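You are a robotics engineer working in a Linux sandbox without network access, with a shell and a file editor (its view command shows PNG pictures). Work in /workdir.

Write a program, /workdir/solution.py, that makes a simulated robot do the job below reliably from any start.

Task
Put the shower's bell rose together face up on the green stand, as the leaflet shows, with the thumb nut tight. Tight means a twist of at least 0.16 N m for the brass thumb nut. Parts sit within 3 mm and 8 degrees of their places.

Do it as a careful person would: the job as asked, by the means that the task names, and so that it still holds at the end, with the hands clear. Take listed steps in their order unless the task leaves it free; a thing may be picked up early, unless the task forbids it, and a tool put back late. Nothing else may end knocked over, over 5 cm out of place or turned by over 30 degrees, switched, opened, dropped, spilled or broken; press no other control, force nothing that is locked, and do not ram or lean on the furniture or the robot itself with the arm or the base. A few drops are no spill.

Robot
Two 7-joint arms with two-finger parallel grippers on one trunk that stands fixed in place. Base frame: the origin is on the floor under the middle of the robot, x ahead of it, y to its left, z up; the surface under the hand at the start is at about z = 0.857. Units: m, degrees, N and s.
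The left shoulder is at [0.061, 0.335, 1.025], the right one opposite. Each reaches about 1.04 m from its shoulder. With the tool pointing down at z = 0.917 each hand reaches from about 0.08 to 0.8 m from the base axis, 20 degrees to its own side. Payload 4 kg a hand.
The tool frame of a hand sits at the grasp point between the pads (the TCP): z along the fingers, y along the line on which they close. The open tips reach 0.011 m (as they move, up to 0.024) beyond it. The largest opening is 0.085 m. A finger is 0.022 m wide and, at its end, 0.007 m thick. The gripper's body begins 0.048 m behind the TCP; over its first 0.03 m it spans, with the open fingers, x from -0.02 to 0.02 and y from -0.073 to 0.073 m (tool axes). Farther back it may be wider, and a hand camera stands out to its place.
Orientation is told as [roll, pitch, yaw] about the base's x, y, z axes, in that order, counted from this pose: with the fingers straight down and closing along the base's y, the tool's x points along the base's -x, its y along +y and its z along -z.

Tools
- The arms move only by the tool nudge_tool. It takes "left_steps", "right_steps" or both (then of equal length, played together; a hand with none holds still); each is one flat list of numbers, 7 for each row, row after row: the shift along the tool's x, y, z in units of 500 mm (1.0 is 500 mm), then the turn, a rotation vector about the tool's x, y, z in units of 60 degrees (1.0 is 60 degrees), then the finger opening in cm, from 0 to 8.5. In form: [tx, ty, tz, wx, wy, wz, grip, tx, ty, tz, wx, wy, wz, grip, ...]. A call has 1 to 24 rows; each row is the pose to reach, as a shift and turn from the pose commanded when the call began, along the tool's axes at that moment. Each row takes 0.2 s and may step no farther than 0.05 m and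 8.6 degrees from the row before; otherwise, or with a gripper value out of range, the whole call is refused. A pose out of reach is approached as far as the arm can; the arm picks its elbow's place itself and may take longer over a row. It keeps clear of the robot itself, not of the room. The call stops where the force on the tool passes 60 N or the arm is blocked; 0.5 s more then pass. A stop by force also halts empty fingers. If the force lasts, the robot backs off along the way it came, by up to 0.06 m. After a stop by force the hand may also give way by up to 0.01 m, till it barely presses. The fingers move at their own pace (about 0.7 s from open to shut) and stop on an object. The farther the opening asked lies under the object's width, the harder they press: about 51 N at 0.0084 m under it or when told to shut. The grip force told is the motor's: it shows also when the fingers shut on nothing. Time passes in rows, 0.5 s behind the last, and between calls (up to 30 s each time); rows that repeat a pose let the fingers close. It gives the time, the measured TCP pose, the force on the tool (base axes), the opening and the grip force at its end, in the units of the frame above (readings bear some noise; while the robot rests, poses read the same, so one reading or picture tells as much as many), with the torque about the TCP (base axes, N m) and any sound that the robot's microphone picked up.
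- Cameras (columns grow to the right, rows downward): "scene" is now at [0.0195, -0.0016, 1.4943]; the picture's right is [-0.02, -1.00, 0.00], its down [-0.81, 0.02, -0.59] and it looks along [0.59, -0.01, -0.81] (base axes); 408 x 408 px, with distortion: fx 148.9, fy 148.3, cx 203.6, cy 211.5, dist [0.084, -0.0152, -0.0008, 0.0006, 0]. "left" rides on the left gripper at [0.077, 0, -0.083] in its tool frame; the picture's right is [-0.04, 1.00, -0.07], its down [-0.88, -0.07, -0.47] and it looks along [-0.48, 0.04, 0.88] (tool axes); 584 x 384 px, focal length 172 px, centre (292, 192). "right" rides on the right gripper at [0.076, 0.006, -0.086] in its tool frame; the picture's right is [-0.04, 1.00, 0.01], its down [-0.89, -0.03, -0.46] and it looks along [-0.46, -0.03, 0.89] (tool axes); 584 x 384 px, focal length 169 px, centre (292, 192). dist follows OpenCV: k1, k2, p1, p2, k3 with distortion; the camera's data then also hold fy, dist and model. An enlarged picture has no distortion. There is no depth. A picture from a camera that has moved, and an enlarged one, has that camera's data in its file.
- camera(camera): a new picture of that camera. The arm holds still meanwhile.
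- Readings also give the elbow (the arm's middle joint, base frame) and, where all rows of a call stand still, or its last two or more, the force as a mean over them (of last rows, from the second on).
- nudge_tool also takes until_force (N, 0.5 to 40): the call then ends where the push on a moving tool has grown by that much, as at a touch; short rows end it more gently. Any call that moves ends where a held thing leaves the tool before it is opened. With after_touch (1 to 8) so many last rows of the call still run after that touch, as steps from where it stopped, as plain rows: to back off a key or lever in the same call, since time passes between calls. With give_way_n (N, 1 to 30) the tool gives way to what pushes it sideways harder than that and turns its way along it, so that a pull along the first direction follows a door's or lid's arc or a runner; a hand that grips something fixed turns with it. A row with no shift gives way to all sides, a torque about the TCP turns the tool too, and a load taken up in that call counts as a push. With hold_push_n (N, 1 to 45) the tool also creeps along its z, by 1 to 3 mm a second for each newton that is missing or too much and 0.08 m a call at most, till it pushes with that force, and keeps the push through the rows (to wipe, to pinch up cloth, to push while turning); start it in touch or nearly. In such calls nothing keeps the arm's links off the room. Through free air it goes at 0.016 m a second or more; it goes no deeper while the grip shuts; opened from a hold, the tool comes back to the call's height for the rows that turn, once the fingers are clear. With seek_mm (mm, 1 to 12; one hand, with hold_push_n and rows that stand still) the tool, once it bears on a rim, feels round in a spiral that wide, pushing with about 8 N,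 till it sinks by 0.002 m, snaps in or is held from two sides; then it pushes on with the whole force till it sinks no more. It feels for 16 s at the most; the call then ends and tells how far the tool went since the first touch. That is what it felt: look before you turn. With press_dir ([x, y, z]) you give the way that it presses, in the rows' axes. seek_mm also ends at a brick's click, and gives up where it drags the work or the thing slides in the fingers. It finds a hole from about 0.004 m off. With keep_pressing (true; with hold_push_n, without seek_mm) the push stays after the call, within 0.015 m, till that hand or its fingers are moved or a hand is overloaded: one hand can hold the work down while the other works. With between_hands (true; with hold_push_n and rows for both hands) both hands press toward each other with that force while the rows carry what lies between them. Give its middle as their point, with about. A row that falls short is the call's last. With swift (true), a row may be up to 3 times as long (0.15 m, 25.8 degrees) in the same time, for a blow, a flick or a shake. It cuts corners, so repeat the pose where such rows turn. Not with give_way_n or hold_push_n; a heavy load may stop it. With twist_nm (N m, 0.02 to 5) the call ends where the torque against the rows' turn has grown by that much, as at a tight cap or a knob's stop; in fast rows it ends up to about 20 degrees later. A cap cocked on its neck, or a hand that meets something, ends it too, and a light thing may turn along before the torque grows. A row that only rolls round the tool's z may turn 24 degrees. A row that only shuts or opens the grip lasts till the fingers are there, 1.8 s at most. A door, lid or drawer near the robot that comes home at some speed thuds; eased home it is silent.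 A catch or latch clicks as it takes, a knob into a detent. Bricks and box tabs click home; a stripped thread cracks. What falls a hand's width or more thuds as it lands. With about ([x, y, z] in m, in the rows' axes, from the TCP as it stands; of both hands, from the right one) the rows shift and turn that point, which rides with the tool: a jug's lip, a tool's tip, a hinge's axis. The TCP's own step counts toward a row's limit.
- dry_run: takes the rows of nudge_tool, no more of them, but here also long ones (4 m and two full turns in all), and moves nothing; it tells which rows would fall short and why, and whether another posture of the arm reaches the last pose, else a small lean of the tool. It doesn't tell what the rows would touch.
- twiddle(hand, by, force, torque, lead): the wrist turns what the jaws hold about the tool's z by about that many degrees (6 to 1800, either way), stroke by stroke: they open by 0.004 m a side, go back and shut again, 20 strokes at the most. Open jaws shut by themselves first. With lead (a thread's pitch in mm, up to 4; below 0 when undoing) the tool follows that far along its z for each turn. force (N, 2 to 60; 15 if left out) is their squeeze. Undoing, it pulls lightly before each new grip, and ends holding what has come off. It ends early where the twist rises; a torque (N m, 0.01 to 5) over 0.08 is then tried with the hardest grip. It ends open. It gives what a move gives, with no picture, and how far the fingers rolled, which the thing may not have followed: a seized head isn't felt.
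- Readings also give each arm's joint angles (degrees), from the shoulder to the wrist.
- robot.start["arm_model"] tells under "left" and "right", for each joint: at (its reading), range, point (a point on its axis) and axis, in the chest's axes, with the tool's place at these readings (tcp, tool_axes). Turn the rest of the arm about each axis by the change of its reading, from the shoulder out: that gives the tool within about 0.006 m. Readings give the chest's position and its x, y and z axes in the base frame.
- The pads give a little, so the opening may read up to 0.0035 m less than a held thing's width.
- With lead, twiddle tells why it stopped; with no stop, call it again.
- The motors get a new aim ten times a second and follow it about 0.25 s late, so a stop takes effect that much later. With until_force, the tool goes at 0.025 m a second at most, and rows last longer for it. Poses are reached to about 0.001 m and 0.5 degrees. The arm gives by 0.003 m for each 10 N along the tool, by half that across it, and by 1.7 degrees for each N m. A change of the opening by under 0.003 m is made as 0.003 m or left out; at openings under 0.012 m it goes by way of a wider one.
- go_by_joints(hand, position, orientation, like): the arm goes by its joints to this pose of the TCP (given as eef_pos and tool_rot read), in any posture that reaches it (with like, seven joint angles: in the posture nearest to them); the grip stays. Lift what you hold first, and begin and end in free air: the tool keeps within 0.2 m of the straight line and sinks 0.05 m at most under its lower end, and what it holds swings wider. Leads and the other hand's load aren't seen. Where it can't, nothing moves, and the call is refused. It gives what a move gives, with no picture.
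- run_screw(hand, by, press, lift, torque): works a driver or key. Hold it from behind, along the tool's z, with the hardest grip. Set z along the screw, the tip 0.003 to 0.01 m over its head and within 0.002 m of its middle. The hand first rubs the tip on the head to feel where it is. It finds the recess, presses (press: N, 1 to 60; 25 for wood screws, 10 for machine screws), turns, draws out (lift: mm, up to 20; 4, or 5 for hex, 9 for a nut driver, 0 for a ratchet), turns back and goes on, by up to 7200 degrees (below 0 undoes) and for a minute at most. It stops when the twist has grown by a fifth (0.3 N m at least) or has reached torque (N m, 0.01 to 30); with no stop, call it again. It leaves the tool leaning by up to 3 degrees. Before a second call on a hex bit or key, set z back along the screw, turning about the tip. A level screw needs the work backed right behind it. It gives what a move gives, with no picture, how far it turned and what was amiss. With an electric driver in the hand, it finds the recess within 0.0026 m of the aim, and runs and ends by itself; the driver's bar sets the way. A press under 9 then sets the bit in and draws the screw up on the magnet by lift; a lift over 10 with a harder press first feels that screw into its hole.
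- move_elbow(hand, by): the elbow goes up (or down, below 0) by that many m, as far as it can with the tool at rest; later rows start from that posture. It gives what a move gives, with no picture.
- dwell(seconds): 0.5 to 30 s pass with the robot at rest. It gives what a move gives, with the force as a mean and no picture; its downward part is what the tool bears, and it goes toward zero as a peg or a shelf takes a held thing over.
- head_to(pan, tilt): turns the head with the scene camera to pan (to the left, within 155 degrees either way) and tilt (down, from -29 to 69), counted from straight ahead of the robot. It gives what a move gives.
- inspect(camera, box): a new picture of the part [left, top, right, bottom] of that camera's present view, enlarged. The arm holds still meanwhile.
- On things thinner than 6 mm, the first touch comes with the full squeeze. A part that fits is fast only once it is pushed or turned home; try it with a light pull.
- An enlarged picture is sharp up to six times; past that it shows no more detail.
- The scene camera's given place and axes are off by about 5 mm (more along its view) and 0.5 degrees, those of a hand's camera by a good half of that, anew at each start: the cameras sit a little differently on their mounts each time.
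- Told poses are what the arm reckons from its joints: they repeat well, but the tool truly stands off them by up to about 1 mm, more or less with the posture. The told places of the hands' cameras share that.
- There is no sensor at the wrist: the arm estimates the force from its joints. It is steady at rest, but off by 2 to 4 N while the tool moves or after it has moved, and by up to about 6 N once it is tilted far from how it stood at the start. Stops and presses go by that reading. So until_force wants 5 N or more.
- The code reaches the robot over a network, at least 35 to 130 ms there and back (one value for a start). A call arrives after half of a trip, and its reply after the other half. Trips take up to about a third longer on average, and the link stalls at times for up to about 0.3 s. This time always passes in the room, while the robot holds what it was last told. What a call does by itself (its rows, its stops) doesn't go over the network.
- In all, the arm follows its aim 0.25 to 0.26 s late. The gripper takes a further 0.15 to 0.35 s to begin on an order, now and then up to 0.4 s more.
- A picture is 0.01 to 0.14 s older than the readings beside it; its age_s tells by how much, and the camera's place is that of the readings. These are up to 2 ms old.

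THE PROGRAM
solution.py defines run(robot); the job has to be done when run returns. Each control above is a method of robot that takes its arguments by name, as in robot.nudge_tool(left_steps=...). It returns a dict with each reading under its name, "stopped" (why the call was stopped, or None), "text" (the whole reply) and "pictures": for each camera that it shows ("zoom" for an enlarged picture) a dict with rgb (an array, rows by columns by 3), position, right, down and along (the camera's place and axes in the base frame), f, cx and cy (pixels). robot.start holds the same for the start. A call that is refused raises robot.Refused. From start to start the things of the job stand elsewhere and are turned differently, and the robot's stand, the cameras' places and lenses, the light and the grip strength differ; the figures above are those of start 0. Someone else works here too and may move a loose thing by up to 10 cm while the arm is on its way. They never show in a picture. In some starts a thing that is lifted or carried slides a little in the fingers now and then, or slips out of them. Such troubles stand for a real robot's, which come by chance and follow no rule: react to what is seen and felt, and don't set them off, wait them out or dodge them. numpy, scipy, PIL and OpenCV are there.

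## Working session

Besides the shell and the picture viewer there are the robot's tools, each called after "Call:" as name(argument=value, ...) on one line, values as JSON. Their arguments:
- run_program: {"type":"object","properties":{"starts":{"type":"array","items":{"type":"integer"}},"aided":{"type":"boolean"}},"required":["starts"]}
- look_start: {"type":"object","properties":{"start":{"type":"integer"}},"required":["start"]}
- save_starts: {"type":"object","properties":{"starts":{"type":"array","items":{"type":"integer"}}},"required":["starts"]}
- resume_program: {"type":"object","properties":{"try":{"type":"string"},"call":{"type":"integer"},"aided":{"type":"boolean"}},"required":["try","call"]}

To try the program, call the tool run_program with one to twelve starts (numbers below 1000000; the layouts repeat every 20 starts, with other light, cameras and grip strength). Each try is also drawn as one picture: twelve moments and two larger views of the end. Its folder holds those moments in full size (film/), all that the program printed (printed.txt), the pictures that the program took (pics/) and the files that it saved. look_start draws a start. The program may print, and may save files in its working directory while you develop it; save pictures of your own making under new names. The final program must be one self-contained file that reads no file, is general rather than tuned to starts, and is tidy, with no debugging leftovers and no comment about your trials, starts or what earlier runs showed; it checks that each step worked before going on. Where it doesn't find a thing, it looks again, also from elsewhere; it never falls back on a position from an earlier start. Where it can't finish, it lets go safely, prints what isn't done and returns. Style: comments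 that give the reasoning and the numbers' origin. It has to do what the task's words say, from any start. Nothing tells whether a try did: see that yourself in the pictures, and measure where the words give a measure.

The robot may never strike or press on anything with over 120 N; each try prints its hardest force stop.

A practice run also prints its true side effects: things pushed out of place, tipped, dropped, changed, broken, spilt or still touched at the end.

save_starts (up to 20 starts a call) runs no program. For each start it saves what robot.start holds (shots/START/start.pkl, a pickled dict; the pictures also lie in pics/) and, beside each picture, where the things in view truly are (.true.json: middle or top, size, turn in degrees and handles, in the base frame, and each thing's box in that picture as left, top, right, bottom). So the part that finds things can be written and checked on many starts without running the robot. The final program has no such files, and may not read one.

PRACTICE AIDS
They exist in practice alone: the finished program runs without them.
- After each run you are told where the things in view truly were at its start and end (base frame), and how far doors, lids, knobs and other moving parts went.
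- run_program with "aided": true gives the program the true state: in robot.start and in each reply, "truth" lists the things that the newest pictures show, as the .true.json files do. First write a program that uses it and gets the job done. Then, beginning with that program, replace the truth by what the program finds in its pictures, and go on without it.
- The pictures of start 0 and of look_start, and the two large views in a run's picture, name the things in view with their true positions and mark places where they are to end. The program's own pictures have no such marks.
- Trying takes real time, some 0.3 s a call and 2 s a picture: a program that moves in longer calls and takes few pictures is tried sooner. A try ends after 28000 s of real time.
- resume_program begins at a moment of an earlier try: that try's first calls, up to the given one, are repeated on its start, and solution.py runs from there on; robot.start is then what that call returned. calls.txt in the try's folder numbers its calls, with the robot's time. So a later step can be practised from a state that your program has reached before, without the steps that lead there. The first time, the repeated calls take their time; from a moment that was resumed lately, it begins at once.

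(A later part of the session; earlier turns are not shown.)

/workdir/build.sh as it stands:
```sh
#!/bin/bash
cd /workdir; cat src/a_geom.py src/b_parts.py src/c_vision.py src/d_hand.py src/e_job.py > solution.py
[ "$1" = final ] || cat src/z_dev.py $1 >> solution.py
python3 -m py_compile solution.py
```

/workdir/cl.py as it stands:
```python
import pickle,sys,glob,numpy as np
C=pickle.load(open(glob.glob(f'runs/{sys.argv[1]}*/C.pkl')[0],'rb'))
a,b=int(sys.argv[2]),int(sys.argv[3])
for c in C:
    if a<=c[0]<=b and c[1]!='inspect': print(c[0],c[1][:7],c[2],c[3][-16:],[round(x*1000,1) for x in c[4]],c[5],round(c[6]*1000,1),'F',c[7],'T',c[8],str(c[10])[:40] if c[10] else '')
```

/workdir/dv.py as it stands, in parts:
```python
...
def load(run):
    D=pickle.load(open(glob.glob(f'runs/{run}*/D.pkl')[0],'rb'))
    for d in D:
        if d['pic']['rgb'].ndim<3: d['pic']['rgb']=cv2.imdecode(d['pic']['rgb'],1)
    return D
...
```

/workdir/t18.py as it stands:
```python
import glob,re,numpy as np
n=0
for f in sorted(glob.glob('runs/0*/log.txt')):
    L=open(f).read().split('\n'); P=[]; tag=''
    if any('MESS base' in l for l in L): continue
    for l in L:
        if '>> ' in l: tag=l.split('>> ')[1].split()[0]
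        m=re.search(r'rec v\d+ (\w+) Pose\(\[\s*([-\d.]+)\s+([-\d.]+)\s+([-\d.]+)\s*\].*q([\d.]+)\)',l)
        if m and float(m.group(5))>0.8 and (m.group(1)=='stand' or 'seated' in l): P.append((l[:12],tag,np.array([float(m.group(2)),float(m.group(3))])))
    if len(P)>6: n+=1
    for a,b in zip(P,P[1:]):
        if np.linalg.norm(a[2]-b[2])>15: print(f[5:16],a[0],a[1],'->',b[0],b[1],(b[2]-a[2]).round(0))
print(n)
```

Call:
run_program(starts=[84,85,86,87,88,89,90,91,92,93])

```text
start 84: the program ran to its end; ended at 678 s after 387 calls; force stops 0; side effects: none; picture: runs/045_start84/film.png
truly, at the start (base frame, m): green holding stand middle [0.477, -0.193, 0.878], turned 96.0 degrees; chrome bell middle [0.464, 0.02, 0.908], turned -71.0 degrees; green flow limiter middle [0.367, -0.021, 0.873], turned -65.0 degrees; yellow grit screen middle [0.332, 0.111, 0.873], turned 30.0 degrees; white spreader disc middle [0.318, 0.176, 0.876], turned 64.0 degrees; black rubber gasket middle [0.401, 0.202, 0.872], turned -45.0 degrees; grey nozzle plate middle [0.432, 0.131, 0.873], turned -117.0 degrees; brass thumb nut middle [0.371, 0.06, 0.876], turned 87.0 degrees; blue parts board middle [0.405, 0.098, 0.868], turned -77.0 degrees; mini shower gel bottle flip top middle [0.582, -0.198, 0.936], turned to -0.0 degrees (shut 0.0, open 150.0); mini shower gel bottle flip top middle [0.584, -0.247, 0.936], turned to -0.0 degrees (shut 0.0, open 150.0); comb middle [0.572, 0.134, 0.865], turned 98.0 degrees; mini shower gel bottle flip top middle [0.589, -0.297, 0.936], turned to -0.0 degrees (shut 0.0, open 150.0); mini shower gel bottle middle [0.583, -0.198, 0.897], turned -86.0 degrees; mini shower gel bottle middle [0.584, -0.247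, 0.897], turned -86.0 degrees; nail brush middle [0.569, -0.027, 0.877], turned 89.0 degrees
truly, at the end (base frame, m): green holding stand middle [0.501, -0.14, 0.878], turned 96.0 degrees; chrome bell middle [0.502, -0.14, 0.922], turned -86.0 degrees; green flow limiter middle [0.502, -0.14, 0.915], turned 1.0 degrees; yellow grit screen middle [0.502, -0.14, 0.925], turned 93.0 degrees; white spreader disc middle [0.502, -0.139, 0.937], turned 134.0 degrees; black rubber gasket middle [0.501, -0.139, 0.941], turned -44.0 degrees; grey nozzle plate middle [0.501, -0.139, 0.949], turned -118.0 degrees; brass thumb nut middle [0.502, -0.14, 0.962], turned 37.0 degrees; mini shower gel bottle flip top middle [0.582, -0.198, 0.936], turned to -0.0 degrees (shut 0.0, open 150.0); mini shower gel bottle flip top middle [0.584, -0.247, 0.936], turned to -0.0 degrees (shut 0.0, open 150.0); mini shower gel bottle middle [0.583, -0.198, 0.897], turned -86.0 degrees; mini shower gel bottle middle [0.584, -0.247, 0.897], turned -86.0 degrees; mini shower gel bottle flip top middle [0.589, -0.297, 0.936], turned to -0.0 degrees (shut 0.0, open 150.0); empty soap pack middle [0.607, -0.123, 0.883], turned -66.0 degrees; nail brush middle [0.569, -0.027, 0.877], turned 89.0 degrees; mini shower gel bottle middle [0.59, -0.297, 0.897], turned -86.0 degrees
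truly, parts that move: mini shower gel bottle flip top turns from 0 (shut) to 150 (open) degrees: -0 at the start, -0 to -0 on the way, -0 at the end; mini shower gel bottle flip top turns from 0 (shut) to 150 (open) degrees: -0 at the start, -0 to -0 on the way, -0 at the end; mini shower gel bottle flip top turns from 0 (shut) to 150 (open) degrees: -0 at the start, -0 to -0 on the way, -0 at the end; mini shower gel bottle flip top turns from 0 (shut) to 150 (open) degrees: -0 at the start, -0 to -0 on the way, -0 at the end; left top bench drawer slides from 0 (shut) to 400 (open) mm: 0 at the start, 0 to 0 on the way, 0 at the end
 672.9 #386 Done.

start 85: the program ran to its end; ended at 675 s after 342 calls; force stops 0; side effects: none; picture: runs/045_start85/film.png
truly, at the start (base frame, m): green holding stand middle [0.357, -0.354, 0.885], turned 83.0 degrees; chrome bell middle [0.351, -0.212, 0.915], turned -70.0 degrees; green flow limiter middle [0.265, -0.225, 0.88], turned -46.0 degrees; yellow grit screen middle [0.271, -0.067, 0.879], turned -128.0 degrees; white spreader disc middle [0.284, -0.006, 0.882], turned 170.0 degrees; black rubber gasket middle [0.345, -0.042, 0.878], turned 180.0 degrees; grey nozzle plate middle [0.327, -0.116, 0.879], turned 10.0 degrees; brass thumb nut middle [0.269, -0.165, 0.883], turned 59.0 degrees; mini shower gel bottle flip top middle [0.466, -0.476, 0.943], turned to -0.0 degrees (shut 0.0, open 150.0); mini shower gel bottle flip top middle [0.468, -0.426, 0.943], turned to -0.0 degrees (shut 0.0, open 150.0); mini shower gel bottle middle [0.467, -0.476, 0.903], turned -94.0 degrees; mini shower gel bottle flip top middle [0.473, -0.377, 0.943], turned to -0.0 degrees (shut 0.0, open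 150.0); mini shower gel bottle middle [0.468, -0.426, 0.903], turned -94.0 degrees; boxed guest soap middle [0.46, -0.551, 0.877], turned -97.0 degrees; bell rose leaflet middle [0.307, -0.654, 1.001], turned -92.0 degrees; boxed guest soap middle [0.457, -0.621, 0.877], turned -89.0 degrees
truly, at the end (base frame, m): green holding stand middle [0.357, -0.354, 0.885], turned 83.0 degrees; chrome bell middle [0.358, -0.354, 0.929], turned -99.0 degrees; green flow limiter middle [0.358, -0.353, 0.922], turned -45.0 degrees; yellow grit screen middle [0.358, -0.353, 0.931], turned -125.0 degrees; white spreader disc middle [0.358, -0.354, 0.943], turned 169.0 degrees; black rubber gasket middle [0.358, -0.353, 0.948], turned 178.0 degrees; grey nozzle plate middle [0.358, -0.354, 0.956], turned 8.0 degrees; brass thumb nut middle [0.358, -0.354, 0.968], turned 10.0 degrees; mini shower gel bottle flip top middle [0.473, -0.377, 0.943], turned to -0.0 degrees (shut 0.0, open 150.0); mini shower gel bottle flip top middle [0.468, -0.426, 0.943], turned to -0.0 degrees (shut 0.0, open 150.0); mini shower gel bottle flip top middle [0.466, -0.476, 0.943], turned to -0.0 degrees (shut 0.0, open 150.0); mini shower gel bottle middle [0.474, -0.377, 0.903], turned -94.0 degrees; mini shower gel bottle middle [0.468, -0.426, 0.903], turned -94.0 degrees; mini shower gel bottle middle [0.467, -0.476, 0.903], turned -94.0 degrees; empty soap pack middle [0.508, -0.306, 0.89], turned -74.0 degrees; nail brush middle [0.521, -0.2, 0.884], turned 63.0 degrees
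truly, parts that move: mini shower gel bottle flip top turns from 0 (shut) to 150 (open) degrees: -0 at the start, -0 to -0 on the way, -0 at the end; mini shower gel bottle flip top turns from 0 (shut) to 150 (open) degrees: -0 at the start, -0 to -0 on the way, -0 at the end; mini shower gel bottle flip top turns from 0 (shut) to 150 (open) degrees: -0 at the start, -0 to -0 on the way, -0 at the end; left top bench drawer slides from 0 (shut) to 400 (open) mm: 0 at the start, 0 to 0 on the way, 0 at the end; mini shower gel bottle flip top turns from 0 (shut) to 150 (open) degrees: -0 at the start, -0 to -0 on the way, -0 at the end
 669.8 #341 Done.

start 86: the program ran to its end; ended at 681 s after 368 calls; force stops 0; side effects: none; picture: runs/045_start86/film.png
truly, at the start (base frame, m): 
truly, at the end (base frame, m): green holding stand middle [0.402, -0.298, 0.882], turned -63.0 degrees; chrome bell middle [0.401, -0.298, 0.926], turned -4.0 degrees; green flow limiter middle [0.401, -0.299, 0.919], turned -132.0 degrees; yellow grit screen middle [0.401, -0.298, 0.928], turned -173.0 degrees; white spreader disc middle [0.402, -0.298, 0.94], turned 93.0 degrees; black rubber gasket middle [0.401, -0.298, 0.945], turned -55.0 degrees; grey nozzle plate middle [0.402, -0.297, 0.953], turned -26.0 degrees; brass thumb nut middle [0.401, -0.298, 0.965], turned -33.0 degrees; mini shower gel bottle flip top middle [0.5, -0.335, 0.94], turned to -0.0 degrees (shut 0.0, open 150.0); mini shower gel bottle flip top middle [0.498, -0.384, 0.94], turned to -0.0 degrees (shut 0.0, open 150.0); mini shower gel bottle middle [0.501, -0.335, 0.9], turned -90.0 degrees; mini shower gel bottle flip top middle [0.5, -0.434, 0.94], turned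 to -0.0 degrees (shut 0.0, open 150.0); mini shower gel bottle middle [0.499, -0.384, 0.9], turned -90.0 degrees; empty soap pack middle [0.53, -0.262, 0.887], turned -70.0 degrees; mini shower gel bottle middle [0.501, -0.434, 0.9], turned -90.0 degrees; nail brush middle [0.499, -0.164, 0.881], turned 85.0 degrees
truly, parts that move: mini shower gel bottle flip top turns from 0 (shut) to 150 (open) degrees: -0 at the start, -0 to -0 on the way, -0 at the end; mini shower gel bottle flip top turns from 0 (shut) to 150 (open) degrees: -0 at the start, -0 to -0 on the way, -0 at the end; mini shower gel bottle flip top turns from 0 (shut) to 150 (open) degrees: -0 at the start, -0 to -0 on the way, -0 at the end
 675.3 #367 Done.

start 87: the program ran to its end; ended at 731 s after 366 calls; force stops 0; side effects: none; picture: runs/045_start87/film.png
truly, at the start (base frame, m): green holding stand middle [0.376, -0.271, 0.876], turned -44.0 degrees; chrome bell middle [0.339, -0.066, 0.906], turned -43.0 degrees; green flow limiter middle [0.26, -0.046, 0.871], turned -92.0 degrees; yellow grit screen middle [0.258, 0.047, 0.87], turned 96.0 degrees; white spreader disc middle [0.264, 0.115, 0.873], turned 163.0 degrees; black rubber gasket middle [0.323, 0.134, 0.869], turned -43.0 degrees; grey nozzle plate middle [0.344, 0.019, 0.87], turned -179.0 degrees; brass thumb nut middle [0.245, 0.001, 0.874], turned 1.0 degrees; empty bulb box middle [0.539, 0.177, 0.938], turned -92.0 degrees; comb middle [0.53, 0.04, 0.863], turned 110.0 degrees; mini shower gel bottle flip top middle [0.497, -0.285, 0.934], turned to -0.0 degrees (shut 0.0, open 150.0); mini shower gel bottle flip top middle [0.5, -0.334, 0.934], turned to -0.0 degrees (shut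 0.0, open 150.0); blue parts board middle [0.298, 0.024, 0.866], turned -89.0 degrees; nail brush middle [0.477, -0.115, 0.875], turned 92.0 degrees; mini shower gel bottle flip top middle [0.508, -0.384, 0.934], turned to -0.0 degrees (shut 0.0, open 150.0); mini shower gel bottle middle [0.498, -0.285, 0.894], turned -83.0 degrees
truly, at the end (base frame, m): green holding stand middle [0.376, -0.272, 0.876], turned -46.0 degrees; chrome bell middle [0.376, -0.271, 0.92], turned -47.0 degrees; green flow limiter middle [0.375, -0.271, 0.913], turned -91.0 degrees; yellow grit screen middle [0.375, -0.271, 0.922], turned 89.0 degrees; white spreader disc middle [0.375, -0.271, 0.934], turned -167.0 degrees; black rubber gasket middle [0.375, -0.27, 0.939], turned -47.0 degrees; grey nozzle plate middle [0.376, -0.27, 0.947], turned -129.0 degrees; brass thumb nut middle [0.376, -0.271, 0.96], turned -48.0 degrees; mini shower gel bottle flip top middle [0.497, -0.285, 0.934], turned to -0.0 degrees (shut 0.0, open 150.0); mini shower gel bottle flip top middle [0.5, -0.334, 0.934], turned to -0.0 degrees (shut 0.0, open 150.0); mini shower gel bottle middle [0.498, -0.285, 0.894], turned -83.0 degrees; mini shower gel bottle flip top middle [0.508, -0.384, 0.934], turned to -0.0 degrees (shut 0.0, open 150.0); mini shower gel bottle middle [0.501, -0.334, 0.894], turned -83.0 degrees; mini shower gel bottle middle [0.508, -0.384, 0.894], turned -83.0 degrees; empty soap pack middle [0.518, -0.209, 0.881], turned -63.0 degrees; nail brush middle [0.477, -0.115, 0.875], turned 92.0 degrees
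truly, parts that move: mini shower gel bottle flip top turns from 0 (shut) to 150 (open) degrees: -0 at the start, -0 to -0 on the way, -0 at the end; mini shower gel bottle flip top turns from 0 (shut) to 150 (open) degrees: -0 at the start, -0 to -0 on the way, -0 at the end; mini shower gel bottle flip top turns from 0 (shut) to 150 (open) degrees: -0 at the start, -0 to -0 on the way, -0 at the end; left top bench drawer slides from 0 (shut) to 400 (open) mm: 0 at the start, 0 to 0 on the way, 0 at the end; mini shower gel bottle flip top turns from 0 (shut) to 150 (open) degrees: -0 at the start, -0 to -0 on the way, -0 at the end
 725.1 #365 Done.

start 88: the program ran to its end; ended at 802 s after 475 calls; force stops 0; side effects: none; picture: runs/045_start88/film.png
truly, at the start (base frame, m): green holding stand middle [0.328, -0.305, 0.885], turned 4.0 degrees; chrome bell middle [0.354, -0.122, 0.915], turned -134.0 degrees; green flow limiter middle [0.263, -0.111, 0.88], turned -140.0 degrees; yellow grit screen middle [0.274, 0.01, 0.879], turned -19.0 degrees; white spreader disc middle [0.286, 0.058, 0.882], turned -86.0 degrees; black rubber gasket middle [0.338, -0.019, 0.878], turned 4.0 degrees; grey nozzle plate middle [0.374, 0.041, 0.879], turned 80.0 degrees; brass thumb nut middle [0.266, -0.031, 0.883], turned 143.0 degrees; mini shower gel bottle flip top middle [0.456, -0.357, 0.943], turned to -0.0 degrees (shut 0.0, open 150.0); mini shower gel bottle flip top middle [0.448, -0.406, 0.943], turned to -0.0 degrees (shut 0.0, open 150.0); mini shower gel bottle flip top middle [0.444, -0.456, 0.943], turned to -0.0 degrees (shut 0.0, open 150.0); mini shower gel bottle middle [0.456, -0.358, 0.903], turned -96.0 degrees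; mini shower gel bottle middle [0.449, -0.406, 0.903], turned -96.0 degrees; mini shower gel bottle middle [0.445, -0.456, 0.903], turned -96.0 degrees; empty bulb box middle [0.598, 0.085, 0.947], turned -105.0 degrees; empty soap pack middle [0.493, -0.288, 0.89], turned -76.0 degrees
truly, at the end (base frame, m): green holding stand middle [0.328, -0.305, 0.885], turned 4.0 degrees; chrome bell middle [0.329, -0.305, 0.929], turned -118.0 degrees; green flow limiter middle [0.329, -0.304, 0.922], turned -135.0 degrees; yellow grit screen middle [0.329, -0.305, 0.931], turned -25.0 degrees; white spreader disc middle [0.329, -0.305, 0.943], turned -97.0 degrees; black rubber gasket middle [0.328, -0.304, 0.948], turned -5.0 degrees; grey nozzle plate middle [0.328, -0.305, 0.956], turned 23.0 degrees; brass thumb nut middle [0.329, -0.305, 0.968], turned 11.0 degrees; mini shower gel bottle flip top middle [0.456, -0.357, 0.943], turned to -0.0 degrees (shut 0.0, open 150.0); mini shower gel bottle flip top middle [0.448, -0.406, 0.943], turned to -0.0 degrees (shut 0.0, open 150.0); mini shower gel bottle middle [0.456, -0.358, 0.903], turned -96.0 degrees; mini shower gel bottle flip top middle [0.444, -0.456, 0.943], turned to -0.0 degrees (shut 0.0, open 150.0); mini shower gel bottle middle [0.449, -0.406, 0.903], turned -96.0 degrees; mini shower gel bottle middle [0.445, -0.456, 0.903], turned -96.0 degrees; empty soap pack middle [0.493, -0.288, 0.89], turned -76.0 degrees; nail brush middle [0.474, -0.187, 0.884], turned 79.0 degrees
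truly, parts that move: mini shower gel bottle flip top turns from 0 (shut) to 150 (open) degrees: -0 at the start, -0 to -0 on the way, -0 at the end; mini shower gel bottle flip top turns from 0 (shut) to 150 (open) degrees: -0 at the start, -0 to -0 on the way, -0 at the end; mini shower gel bottle flip top turns from 0 (shut) to 150 (open) degrees: -0 at the start, -0 to -0 on the way, -0 at the end; left top bench drawer slides from 0 (shut) to 400 (open) mm: 0 at the start, 0 to 0 on the way, 0 at the end; mini shower gel bottle flip top turns from 0 (shut) to 150 (open) degrees: -0 at the start, -0 to -0 on the way, -0 at the end
 319.0 #246 The gasket: it clings to a finger.
 366.8 #280 The gasket: it clings to a finger.
 800.2 #474 Done.

start 89: the program ran to its end; ended at 752 s after 381 calls; force stops 0; side effects: none; picture: runs/045_start89/film.png
truly, at the start (base frame, m): green holding stand middle [0.378, -0.326, 0.871], turned -81.0 degrees; chrome bell middle [0.437, -0.086, 0.901], turned -16.0 degrees; green flow limiter middle [0.335, -0.121, 0.866], turned 133.0 degrees; yellow grit screen middle [0.333, 0.011, 0.866], turned 121.0 degrees; white spreader disc middle [0.325, 0.067, 0.869], turned 154.0 degrees; black rubber gasket middle [0.4, -0.01, 0.865], turned -94.0 degrees; grey nozzle plate middle [0.407, 0.071, 0.866], turned 171.0 degrees; brass thumb nut middle [0.326, -0.046, 0.869], turned -128.0 degrees; empty bulb box middle [0.627, 0.14, 0.933], turned -98.0 degrees; comb middle [0.578, 0.007, 0.858], turned 80.0 degrees; blue parts board middle [0.38, -0.006, 0.861], turned -79.0 degrees; nail brush middle [0.537, -0.145, 0.87], turned 86.0 degrees; mini shower gel bottle flip top middle [0.539, -0.316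, 0.93], turned to -0.0 degrees (shut 0.0, open 150.0); mini shower gel bottle flip top middle [0.538, -0.365, 0.93], turned to -0.0 degrees (shut 0.0, open 150.0); mini shower gel bottle flip top middle [0.54, -0.415, 0.93], turned to -0.0 degrees (shut 0.0, open 150.0); empty soap pack middle [0.569, -0.243, 0.877], turned -69.0 degrees
truly, at the end (base frame, m): green holding stand middle [0.375, -0.325, 0.871], turned -85.0 degrees; chrome bell middle [0.375, -0.325, 0.915], turned -28.0 degrees; green flow limiter middle [0.376, -0.325, 0.908], turned -152.0 degrees; yellow grit screen middle [0.375, -0.325, 0.918], turned 110.0 degrees; white spreader disc middle [0.375, -0.325, 0.93], turned 142.0 degrees; black rubber gasket middle [0.375, -0.324, 0.935], turned -98.0 degrees; grey nozzle plate middle [0.374, -0.325, 0.942], turned -164.0 degrees; brass thumb nut middle [0.375, -0.325, 0.955], turned -129.0 degrees; mini shower gel bottle flip top middle [0.539, -0.316, 0.93], turned to -0.0 degrees (shut 0.0, open 150.0); mini shower gel bottle flip top middle [0.538, -0.365, 0.93], turned to -0.0 degrees (shut 0.0, open 150.0); mini shower gel bottle flip top middle [0.54, -0.415, 0.93], turned to -0.0 degrees (shut 0.0, open 150.0); mini shower gel bottle middle [0.54, -0.316, 0.89], turned -89.0 degrees; mini shower gel bottle middle [0.539, -0.365, 0.89], turned -89.0 degrees; mini shower gel bottle middle [0.541, -0.415, 0.89], turned -89.0 degrees; empty soap pack middle [0.569, -0.243, 0.877], turned -69.0 degrees; boxed guest soap middle [0.541, -0.491, 0.873], turned -92.0 degrees
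truly, parts that move: mini shower gel bottle flip top turns from 0 (shut) to 150 (open) degrees: -0 at the start, -0 to -0 on the way, -0 at the end; mini shower gel bottle flip top turns from 0 (shut) to 150 (open) degrees: -0 at the start, -0 to -0 on the way, -0 at the end; mini shower gel bottle flip top turns from 0 (shut) to 150 (open) degrees: -0 at the start, -0 to -0 on the way, -0 at the end; mini shower gel bottle flip top turns from 0 (shut) to 150 (open) degrees: -0 at the start, -0 to -0 on the way, -0 at the end; left top bench drawer slides from 0 (shut) to 400 (open) mm: 0 at the start, 0 to 0 on the way, 0 at the end
 276.1 #208 The gasket: it is no longer where it was.
 749.8 #380 Done.

start 90: the program ran to its end; ended at 689 s after 369 calls; force stops 0; side effects: none; picture: runs/045_start90/film.png
truly, at the start (base frame, m): green holding stand middle [0.434, -0.217, 0.88], turned 89.0 degrees; chrome bell middle [0.46, -0.057, 0.91], turned -162.0 degrees; green flow limiter middle [0.367, -0.05, 0.875], turned -23.0 degrees; yellow grit screen middle [0.359, 0.034, 0.874], turned 90.0 degrees; white spreader disc middle [0.358, 0.14, 0.877], turned -137.0 degrees; black rubber gasket middle [0.433, 0.121, 0.873], turned -19.0 degrees; grey nozzle plate middle [0.428, 0.045, 0.874], turned -21.0 degrees; brass thumb nut middle [0.365, -0.004, 0.877], turned 22.0 degrees; blue parts board middle [0.412, 0.03, 0.87], turned -85.0 degrees; mini shower gel bottle flip top middle [0.605, -0.273, 0.938], turned to -0.0 degrees (shut 0.0, open 150.0); mini shower gel bottle flip top middle [0.605, -0.322, 0.938], turned to -0.0 degrees (shut 0.0, open 150.0); mini shower gel bottle middle [0.605, -0.273, 0.898], turned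 -87.0 degrees; mini shower gel bottle flip top middle [0.609, -0.372, 0.938], turned to -0.0 degrees (shut 0.0, open 150.0); mini shower gel bottle middle [0.606, -0.322, 0.898], turned -87.0 degrees; mini shower gel bottle middle [0.61, -0.372, 0.898], turned -87.0 degrees; nail brush middle [0.595, -0.102, 0.879], turned 88.0 degrees
truly, at the end (base frame, m): green holding stand middle [0.434, -0.217, 0.88], turned 88.0 degrees; chrome bell middle [0.434, -0.217, 0.924], turned -154.0 degrees; green flow limiter middle [0.433, -0.216, 0.917], turned -23.0 degrees; yellow grit screen middle [0.433, -0.217, 0.926], turned 41.0 degrees; white spreader disc middle [0.433, -0.217, 0.938], turned -142.0 degrees; black rubber gasket middle [0.433, -0.218, 0.943], turned -19.0 degrees; grey nozzle plate middle [0.433, -0.217, 0.951], turned -24.0 degrees; brass thumb nut middle [0.434, -0.217, 0.963], turned -36.0 degrees; mini shower gel bottle flip top middle [0.605, -0.273, 0.938], turned to -0.0 degrees (shut 0.0, open 150.0); mini shower gel bottle flip top middle [0.605, -0.322, 0.938], turned to -0.0 degrees (shut 0.0, open 150.0); mini shower gel bottle middle [0.605, -0.273, 0.898], turned -87.0 degrees; mini shower gel bottle middle [0.606, -0.322, 0.898], turned -87.0 degrees; mini shower gel bottle flip top middle [0.609, -0.372, 0.938], turned to -0.0 degrees (shut 0.0, open 150.0); nail brush middle [0.595, -0.102, 0.879], turned 88.0 degrees; empty soap pack middle [0.631, -0.198, 0.885], turned -67.0 degrees; mini shower gel bottle middle [0.61, -0.372, 0.898], turned -87.0 degrees
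truly, parts that move: mini shower gel bottle flip top turns from 0 (shut) to 150 (open) degrees: -0 at the start, -0 to -0 on the way, -0 at the end; mini shower gel bottle flip top turns from 0 (shut) to 150 (open) degrees: -0 at the start, -0 to -0 on the way, -0 at the end; mini shower gel bottle flip top turns from 0 (shut) to 150 (open) degrees: -0 at the start, -0 to -0 on the way, -0 at the end; mini shower gel bottle flip top turns from 0 (shut) to 150 (open) degrees: -0 at the start, -0 to -0 on the way, -0 at the end; left top bench drawer slides from 0 (shut) to 400 (open) mm: 0 at the start, 0 to 0 on the way, 0 at the end
 687.4 #368 Done.

start 91: the program ran to its end; ended at 757 s after 390 calls; force stops 0; side effects: none; picture: runs/045_start91/film.png
truly, at the start (base frame, m): green holding stand middle [0.408, -0.188, 0.867], turned 26.0 degrees; chrome bell middle [0.411, -0.023, 0.897], turned 168.0 degrees; green flow limiter middle [0.328, 0.006, 0.862], turned -66.0 degrees; yellow grit screen middle [0.362, 0.109, 0.862], turned 155.0 degrees; white spreader disc middle [0.37, 0.194, 0.865], turned -50.0 degrees; black rubber gasket middle [0.431, 0.056, 0.861], turned -85.0 degrees; grey nozzle plate middle [0.455, 0.141, 0.862], turned -147.0 degrees; brass thumb nut middle [0.335, 0.067, 0.865], turned -84.0 degrees; mini shower gel bottle flip top middle [0.534, -0.227, 0.926], turned to -0.0 degrees (shut 0.0, open 150.0); mini shower gel bottle flip top middle [0.53, -0.276, 0.926], turned to -0.0 degrees (shut 0.0, open 150.0); blue parts board middle [0.388, 0.073, 0.857], turned -100.0 degrees; mini shower gel bottle flip top middle [0.529, -0.326, 0.926], turned to -0.0 degrees (shut 0.0, open 150.0);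 mini shower gel bottle middle [0.535, -0.227, 0.886], turned -93.0 degrees; mini shower gel bottle middle [0.531, -0.276, 0.886], turned -93.0 degrees; mini shower gel bottle middle [0.53, -0.326, 0.886], turned -93.0 degrees; nail brush middle [0.543, -0.056, 0.866], turned 82.0 degrees
truly, at the end (base frame, m): green holding stand middle [0.408, -0.188, 0.867], turned 25.0 degrees; chrome bell middle [0.408, -0.188, 0.912], turned 144.0 degrees; green flow limiter middle [0.408, -0.188, 0.904], turned -64.0 degrees; yellow grit screen middle [0.409, -0.188, 0.914], turned 161.0 degrees; white spreader disc middle [0.408, -0.188, 0.926], turned -48.0 degrees; black rubber gasket middle [0.408, -0.188, 0.931], turned 0.0 degrees; grey nozzle plate middle [0.408, -0.188, 0.939], turned 155.0 degrees; brass thumb nut middle [0.408, -0.188, 0.951], turned -124.0 degrees; mini shower gel bottle flip top middle [0.534, -0.227, 0.926], turned to -0.0 degrees (shut 0.0, open 150.0); mini shower gel bottle flip top middle [0.53, -0.276, 0.926], turned to -0.0 degrees (shut 0.0, open 150.0); mini shower gel bottle middle [0.535, -0.227, 0.886], turned -93.0 degrees; mini shower gel bottle flip top middle [0.529, -0.326, 0.926], turned to -0.0 degrees (shut 0.0, open 150.0); mini shower gel bottle middle [0.531, -0.276, 0.886], turned -93.0 degrees; mini shower gel bottle middle [0.53, -0.326, 0.886], turned -93.0 degrees; empty soap pack middle [0.568, -0.155, 0.873], turned -73.0 degrees; nail brush middle [0.543, -0.056, 0.866], turned 82.0 degrees
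truly, parts that move: mini shower gel bottle flip top turns from 0 (shut) to 150 (open) degrees: -0 at the start, -0 to -0 on the way, -0 at the end; mini shower gel bottle flip top turns from 0 (shut) to 150 (open) degrees: -0 at the start, -0 to -0 on the way, -0 at the end; mini shower gel bottle flip top turns from 0 (shut) to 150 (open) degrees: -0 at the start, -0 to -0 on the way, -0 at the end; mini shower gel bottle flip top turns from 0 (shut) to 150 (open) degrees: -0 at the start, -0 to -0 on the way, -0 at the end; left top bench drawer slides from 0 (shut) to 400 (open) mm: 0 at the start, 0 to 0 on the way, 0 at the end; left second bench drawer slides from 0 (shut) to 400 (open) mm: 0 at the start, 0 to 0 on the way, 0 at the end
 257.6 #193 The gasket: it slipped out of the fingers.
 333.2 #234 The gasket: it slipped out of the fingers.
 750.7 #389 Done.

start 92: the program ran to its end; ended at 677 s after 360 calls; force stops 0; side effects: none; picture: runs/045_start92/film.png
truly, at the start (base frame, m): green holding stand middle [0.442, -0.254, 0.882], turned 51.0 degrees; chrome bell middle [0.48, -0.076, 0.912], turned -3.0 degrees; green flow limiter middle [0.375, -0.079, 0.877], turned -87.0 degrees; yellow grit screen middle [0.4, 0.038, 0.877], turned -36.0 degrees; white spreader disc middle [0.41, 0.108, 0.88], turned 95.0 degrees; black rubber gasket middle [0.478, 0.016, 0.876], turned -100.0 degrees; grey nozzle plate middle [0.485, 0.086, 0.877], turned 163.0 degrees; brass thumb nut middle [0.382, -0.016, 0.88], turned 61.0 degrees; mini shower gel bottle flip top middle [0.582, -0.3, 0.941], turned to -0.0 degrees (shut 0.0, open 150.0); mini shower gel bottle flip top middle [0.579, -0.349, 0.941], turned to -0.0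 degrees (shut 0.0, open 150.0); blue parts board middle [0.44, 0.014, 0.872], turned -90.0 degrees; mini shower gel bottle flip top middle [0.579, -0.399, 0.941], turned to -0.0 degrees (shut 0.0, open 150.0); mini shower gel bottle middle [0.583, -0.3, 0.901], turned -92.0 degrees; mini shower gel bottle middle [0.58, -0.349, 0.901], turned -92.0 degrees; mini shower gel bottle middle [0.58, -0.399, 0.901], turned -92.0 degrees; bell rose leaflet middle [0.417, -0.571, 0.999], turned -89.0 degrees
truly, at the end (base frame, m): green holding stand middle [0.442, -0.254, 0.882], turned 50.0 degrees; chrome bell middle [0.442, -0.254, 0.927], turned -12.0 degrees; green flow limiter middle [0.443, -0.254, 0.919], turned 164.0 degrees; yellow grit screen middle [0.442, -0.254, 0.929], turned -33.0 degrees; white spreader disc middle [0.442, -0.254, 0.941], turned 91.0 degrees; black rubber gasket middle [0.443, -0.254, 0.946], turned -102.0 degrees; grey nozzle plate middle [0.442, -0.253, 0.954], turned -144.0 degrees; brass thumb nut middle [0.442, -0.254, 0.966], turned 70.0 degrees; mini shower gel bottle flip top middle [0.582, -0.3, 0.941], turned to -0.0 degrees (shut 0.0, open 150.0); mini shower gel bottle flip top middle [0.579, -0.349, 0.941], turned to -0.0 degrees (shut 0.0, open 150.0); mini shower gel bottle middle [0.583, -0.3, 0.901], turned -92.0 degrees; mini shower gel bottle flip top middle [0.579, -0.399, 0.941], turned to -0.0 degrees (shut 0.0, open 150.0); mini shower gel bottle middle [0.58, -0.349, 0.901], turned -92.0 degrees; mini shower gel bottle middle [0.58, -0.399, 0.901], turned -92.0 degrees; empty soap pack middle [0.615, -0.227, 0.888], turned -72.0 degrees; nail brush middle [0.587, -0.129, 0.881], turned 83.0 degrees
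truly, parts that move: mini shower gel bottle flip top turns from 0 (shut) to 150 (open) degrees: -0 at the start, -0 to -0 on the way, -0 at the end; mini shower gel bottle flip top turns from 0 (shut) to 150 (open) degrees: -0 at the start, -0 to -0 on the way, -0 at the end; mini shower gel bottle flip top turns from 0 (shut) to 150 (open) degrees: -0 at the start, -0 to -0 on the way, -0 at the end; left top bench drawer slides from 0 (shut) to 400 (open) mm: 0 at the start, 0 to 0 on the way, 0 at the end; mini shower gel bottle flip top turns from 0 (shut) to 150 (open) degrees: -0 at the start, -0 to -0 on the way, -0 at the end; left second bench drawer slides from 0 (shut) to 400 (open) mm: 0 at the start, 0 to 0 on the way, 0 at the end
 670.6 #359 Done.

start 93: the program ran to its end; ended at 742 s after 406 calls; force stops 0; side effects: none; picture: runs/045_start93/film.png
truly, at the start (base frame, m): green holding stand middle [0.438, -0.231, 0.885], turned -174.0 degrees; chrome bell middle [0.488, -0.072, 0.915], turned -122.0 degrees; green flow limiter middle [0.382, -0.084, 0.88], turned 106.0 degrees; yellow grit screen middle [0.402, 0.072, 0.879], turned 152.0 degrees; white spreader disc middle [0.425, 0.116, 0.882], turned 17.0 degrees; black rubber gasket middle [0.494, 0.095, 0.878], turned 111.0 degrees; grey nozzle plate middle [0.488, 0.013, 0.879], turned 52.0 degrees; brass thumb nut middle [0.393, -0.018, 0.882], turned -130.0 degrees; blue parts board middle [0.461, 0.023, 0.875], turned -98.0 degrees; comb middle [0.619, 0.064, 0.872], turned 94.0 degrees; nail brush middle [0.624, -0.085, 0.884], turned 60.0 degrees; mini shower gel bottle flip top middle [0.605, -0.268, 0.943], turned to -0.0 degrees (shut 0.0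, open 150.0); mini shower gel bottle flip top middle [0.602, -0.317, 0.943], turned to -0.0 degrees (shut 0.0, open 150.0); empty bulb box middle [0.7, 0.187, 0.947], turned -99.0 degrees; mini shower gel bottle middle [0.605, -0.268, 0.903], turned -90.0 degrees; mini shower gel bottle flip top middle [0.604, -0.366, 0.943], turned to -0.0 degrees (shut 0.0, open 150.0)
truly, at the end (base frame, m): green holding stand middle [0.501, -0.208, 0.885], turned -173.0 degrees; chrome bell middle [0.5, -0.207, 0.929], turned -113.0 degrees; green flow limiter middle [0.5, -0.207, 0.922], turned 59.0 degrees; yellow grit screen middle [0.501, -0.208, 0.931], turned -157.0 degrees; white spreader disc middle [0.501, -0.208, 0.943], turned -36.0 degrees; black rubber gasket middle [0.5, -0.208, 0.948], turned 111.0 degrees; grey nozzle plate middle [0.5, -0.208, 0.956], turned 52.0 degrees; brass thumb nut middle [0.5, -0.207, 0.968], turned 123.0 degrees; mini shower gel bottle flip top middle [0.605, -0.268, 0.943], turned to -0.0 degrees (shut 0.0, open 150.0); mini shower gel bottle flip top middle [0.602, -0.317, 0.943], turned to -0.0 degrees (shut 0.0, open 150.0); mini shower gel bottle middle [0.605, -0.268, 0.903], turned -90.0 degrees; mini shower gel bottle middle [0.603, -0.317, 0.903], turned -90.0 degrees; mini shower gel bottle flip top middle [0.604, -0.366, 0.943], turned to -0.0 degrees (shut 0.0, open 150.0); empty soap pack middle [0.635, -0.194, 0.89], turned -70.0 degrees; mini shower gel bottle middle [0.605, -0.366, 0.903], turned -90.0 degrees; nail brush middle [0.624, -0.085, 0.884], turned 60.0 degrees
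truly, parts that move: mini shower gel bottle flip top turns from 0 (shut) to 150 (open) degrees: -0 at the start, -0 to -0 on the way, -0 at the end; mini shower gel bottle flip top turns from 0 (shut) to 150 (open) degrees: -0 at the start, -0 to -0 on the way, -0 at the end; mini shower gel bottle flip top turns from 0 (shut) to 150 (open) degrees: -0 at the start, -0 to -0 on the way, -0 at the end; mini shower gel bottle flip top turns from 0 (shut) to 150 (open) degrees: -0 at the start, -0 to -0 on the way, -0 at the end; left top bench drawer slides from 0 (shut) to 400 (open) mm: 0 at the start, 0 to 0 on the way, 0 at the end
 740.1 #405 Done.
```

```bash
cd /workdir; python3 t18.py | grep 045; for s in 88 91; do echo == $s; awk '/>> \/find:gasket/{f=1} />> \/find:plate/{f=0} f' runs/045_start$s/log.txt | grep -v "search\|>> \|rec v" | sed 's/ax\[/ [/; s/Pose//' | cut -c1-140; done
```

```text
045_start84   25.2 #16   /calibrate/find:stand ->   51.7 #36   /calibrate/find:stand [25. 56.]
045_start93   24.8 #16   /calibrate/find:stand ->   66.9 #43   /calibrate/find:stand [64. 25.]
== 88
 291.6 #226 << find gasket ([337.9 -17.  875.4]  [ 0.1 -0.6] q0.85) gap 84.9  
 291.6 #227 << choose_grasp gasket [-90,[-23.5  -0.   -0. ]] gap 84.9  
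 304.4 #235 << measure_held gasket True gap 6.9 ([-0.2 23.4 26.2]  [-0.2  0.1] q0.71) z-1.00 
 304.4 #235 << pick gasket None gap 6.9  
 309.0 #238 << carry  None gap 6.9  
 311.2 #241 << measure_held gasket True gap 6.9 ([ 0.1 23.2 26.1]  [-0.2  0.1] q0.71) z-1.00 
 313.1 #242 << thread_on gasket True gap 6.9  foot 58.9
 319.0 #246 The gasket: it clings to a finger.
 333.6 #254 << pry_off_gasket  None gap 16.1  
 333.6 #254 << put_back gasket None gap 16.1  
 335.1 #255 << let_go gasket None gap 16.1  
 337.8 #259 << find gasket ([341.8 -17.2 874.9]  [ 0.  -0.2] q0.86) gap 84.9  
 337.8 #260 << choose_grasp gasket [-115,[-21.3   9.9  -0. ]] gap 84.9  
 351.5 #269 << measure_held gasket False gap 6.4 ([ 0.1 23.5 26.9]  [-0.3 -0. ] q0.70) z-1.00 
 351.5 #269 << pick gasket None gap 6.4  
 356.4 #272 << carry  None gap 6.4  
 358.7 #275 << measure_held gasket True gap 6.4 ([ 0.2 23.2 26.6]  [-0.3 -0. ] q0.64) z-1.00 
 360.8 #276 << thread_on gasket True gap 6.4  foot 59.9
 366.8 #280 The gasket: it clings to a finger.
 381.4 #288 << pry_off_gasket  None gap 16.1  
 381.4 #288 << put_back gasket None gap 16.1  
 383.0 #289 << let_go gasket None gap 16.1  
 386.2 #293 << find gasket ([341.9 -17.4 875.8]  [ 0.4 -1.2] q0.82) gap 85.1  
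 386.2 #294 << choose_grasp gasket [-65,[-21.3  -9.9  -0. ]] gap 85.1  
 400.8 #304 << measure_held gasket False gap 6.4 ([ 0.5 23.2 26.6]  [0.1 0.1] q0.71) z-1.00 
 400.8 #304 << pick gasket None gap 6.4  
 405.5 #307 << carry  None gap 6.4  
 408.7 #311 << measure_held gasket False gap 6.4 ([ 0.  23.6 27. ]  [0.1 0.1] q0.68) z-1.00 
 414.1 #317 << measure_held gasket False gap 6.4 ([ 0.2 23.3 26.5]  [0.1 0.1] q0.68) z-1.00 
 417.5 #321 << measure_held gasket True gap 6.4 ([ 0.5 23.2 26.6]  [0.1 0.1] q0.64) z-1.00 
 419.6 #322 << thread_on gasket True gap 6.4  foot 59.6
 423.5 #325 << put gasket None gap 12.0  
 437.2 #336 << centre_gasket  None gap 58.0  
 442.8 #342 << settle gasket True gap 84.9  
== 91
 238.2 #182 << find gasket ([431.1  55.3 855.6]  [ 2.1 -0.1] q0.66) gap 85.3  
 238.2 #183 << choose_grasp gasket [-90,[-23.5  -0.   -0. ]] gap 85.3  
 253.8 #191 << measure_held gasket False gap 6.5 ([-0.4 23.1 26.5]  [-0.2  0.2] q0.71) z-1.00 
 253.8 #191 << pick gasket None gap 6.5  
 257.6 #193 !! nudge_tool  ['stopped in row 4 (right hand): the held thing left the tool; the commanded pose is now the measured one'] [0.38
 257.6 #193 The gasket: it slipped out of the fingers.
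 259.0 #194 << let_go gasket None gap 0.0  
 261.9 #198 << settle gasket False gap 85.3  
 289.4 #216       side [63, 64, 65, 66, 67, 68] gasket None 
 289.4 #216 << examine_all_round gasket None gap 85.3  
 313.8 #220 << overview  v69 gap 85.3  
 313.8 #220       newcomers ['[419.2 -31.2 854.1]', '[465.7 -23.7 854.1]', '[395.2   9.3 854.1]', '[372.7 -38.7 854.1]']
 320.1 #225 << find gasket ([411.4 -27.9 860.5]  [-0.8 -8. ] q0.91) gap 85.3  
 320.1 #226 << choose_grasp gasket [-65,[-21.3  -9.7  -1.7]] gap 85.3  
 333.2 #234 !! nudge_tool  ['stopped in row 4 (right hand): the held thing left the tool; the commanded pose is now the measured one'] [0.38
 333.2 #234 The gasket: it slipped out of the fingers.
 335.9 #236 << let_go gasket None gap 0.0  
 339.2 #240 << find gasket ([407.1 -24.7 859.7]  [-7.3 -0.8] q0.84) gap 85.3  
 339.2 #241 << choose_grasp gasket [-165,[  6.  -22.7   0.5]] gap 85.3  
 353.5 #249 << measure_held gasket False gap 6.5 ([  0.2 -23.3  26.9]  [-7.9  0.9] q0.68) z-0.99 
 353.5 #249 << pick gasket None gap 6.5  
 359.2 #252 << carry  None gap 6.5  
 361.6 #255 << measure_held gasket True gap 6.5 ([ -0.2 -23.6  26.8]  [-7.9  0.9] q0.71) z-0.99 
 363.6 #256 << thread_on gasket True gap 6.5  foot 60.3
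 367.4 #259 << put gasket None gap 12.0  
 371.9 #264 << settle gasket True gap 85.3  
```

```bash
cd /workdir; grep -B2 "clings" runs/045_start88/log.txt | cut -c1-140; python3 cl.py 045_start88 241 247;  python3 cl.py 045_start88 322 325; python3 - <<'E'
import pickle,cv2,numpy as np
D=pickle.load(open('/workdir/runs/045_start88/D.pkl','rb'))
ims=[cv2.imdecode(d['pic']['rgb'],1) for d in D if d['tag']=='/put:gasket']
cv2.imwrite('/tmp/m.png',np.hstack(ims)[...,::-1])
E
grep -l clings runs/0*/log.txt
```

```text
 316.6 #245       search v61 gasket r 10 [(0.34, '[ 330.1 -301.5  966.2]'), (0.29, '[ 330.7 -298.8  966.2]')]
 316.6 #245       rec v61 gasket Pose([ 331.6 -304.7  961.9] ax[0.4 0.2] q0.77) 
 319.0 #246 The gasket: it clings to a finger.
--
 364.5 #279       search v69 gasket r 10 [(0.37, '[ 329.9 -302.   967.2]'), (0.27, '[ 329.9 -298.6  967.2]')]
 364.5 #279       rec v69 gasket Pose([ 331.1 -304.8  962.8] ax[-0.3  0.6] q0.74) 
 366.8 #280 The gasket: it clings to a finger.
242 nudge_t 313.1 thread_on:gasket [305.4, -303.9, 974.3] [0.2, -0.3, -90.0] 6.9 F [-0.3, 0.1, 0.4] T [0.06, -0.04, 0.02] 
243 nudge_t 314.7 /put:gasket [305.4, -303.9, 974.3] [0.2, -0.3, -90.0] 12.0 F [-0.4, 0.2, 0.5] T [0.07, -0.01, 0.02] 
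244 nudge_t 316.6 /put:gasket [305.4, -304.2, 988.3] [0.2, -0.3, -90.0] 12.0 F [-0.7, -1.0, 0.3] T [0.16, 0.01, 0.07] 
246 nudge_t 319.0 /put:gasket [305.5, -303.9, 988.2] [0.2, -0.3, -90.0] 6.9 F [-0.7, -1.0, 0.2] T [0.16, -0.05, 0.04] 
247 nudge_t 320.4 /let_go:gasket [305.5, -303.9, 988.1] [0.2, -0.3, -90.0] 6.9 F [-0.8, -1.0, 0.2] T [0.15, -0.06, 0.05] 
322 nudge_t 419.6 thread_on:gasket [304.9, -304.0, 975.4] [0.1, 0.4, -89.8] 6.4 F [0.4, -1.2, 0.6] T [0.18, -0.05, 0.08] 
323 nudge_t 421.5 /put:gasket [304.9, -304.0, 975.4] [0.1, 0.4, -89.8] 12.0 F [0.5, -1.2, 0.7] T [0.18, -0.04, 0.08] 
324 nudge_t 423.5 /put:gasket [304.9, -304.1, 989.3] [0.1, 0.4, -89.8] 12.0 F [-1.0, -0.6, -2.6] T [0.17, -0.15, 0.1] 
runs/045_start88/log.txt
```

View /tmp/m.png

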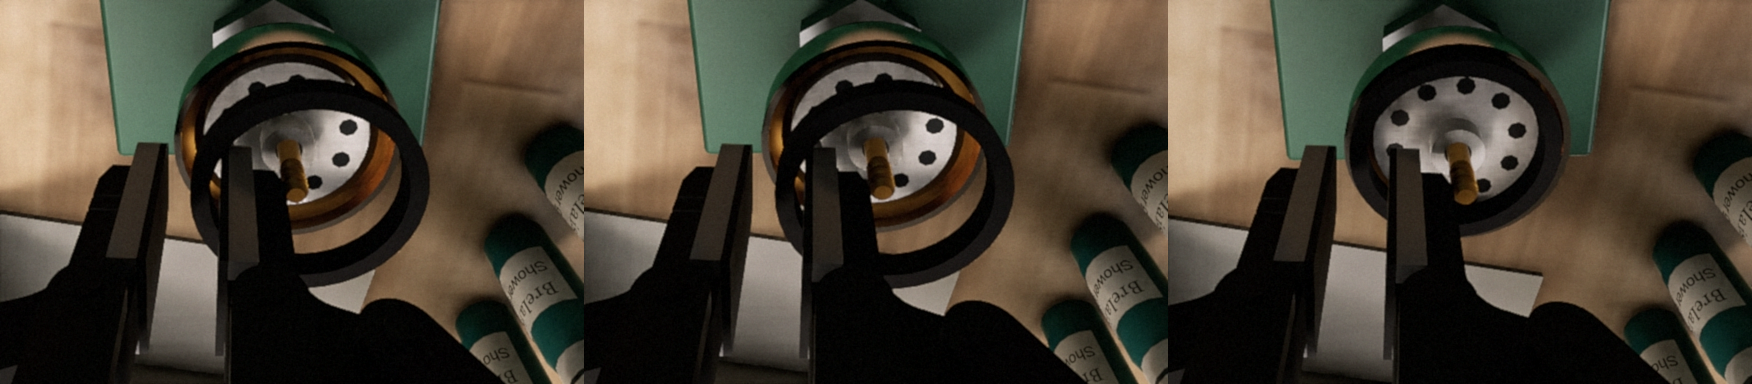

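```bash
cd /workdir; ./build.sh final; grep -n "pickle\|open(\|truth\|_LOG" solution.py; grep -n -i "start [0-9]\|trial\|earlier run\|layout\|debug\|TODO" solution.py; tail -16 solution.py; md5sum solution.py
```

```text
            self.let_go(PARTS[len(self.stack) - 1])
        self.hand.rise(self.table + CRUISE + 0.08)


def run(robot):
    job = Job(robot)
    try:
        job.assemble()
        print("Done: all seven parts were seen in their seats, and the thumb nut is tight.")
    except (GiveUp, Mishap, robot.Refused) as reason:
        left = [f"mounting the {thing.name}" for thing in PARTS if thing not in job.stack] + ["tightening the nut"]
        print(f"Stopped: {reason}. Not done: {', '.join(left)}.")
    try:
        job.stand_clear()
    except (Mishap, robot.Refused) as reason:
        print(f"The hands may not be clear: {reason}.")
4dc035a3262a82f3e48973523241d4af  solution.py
```

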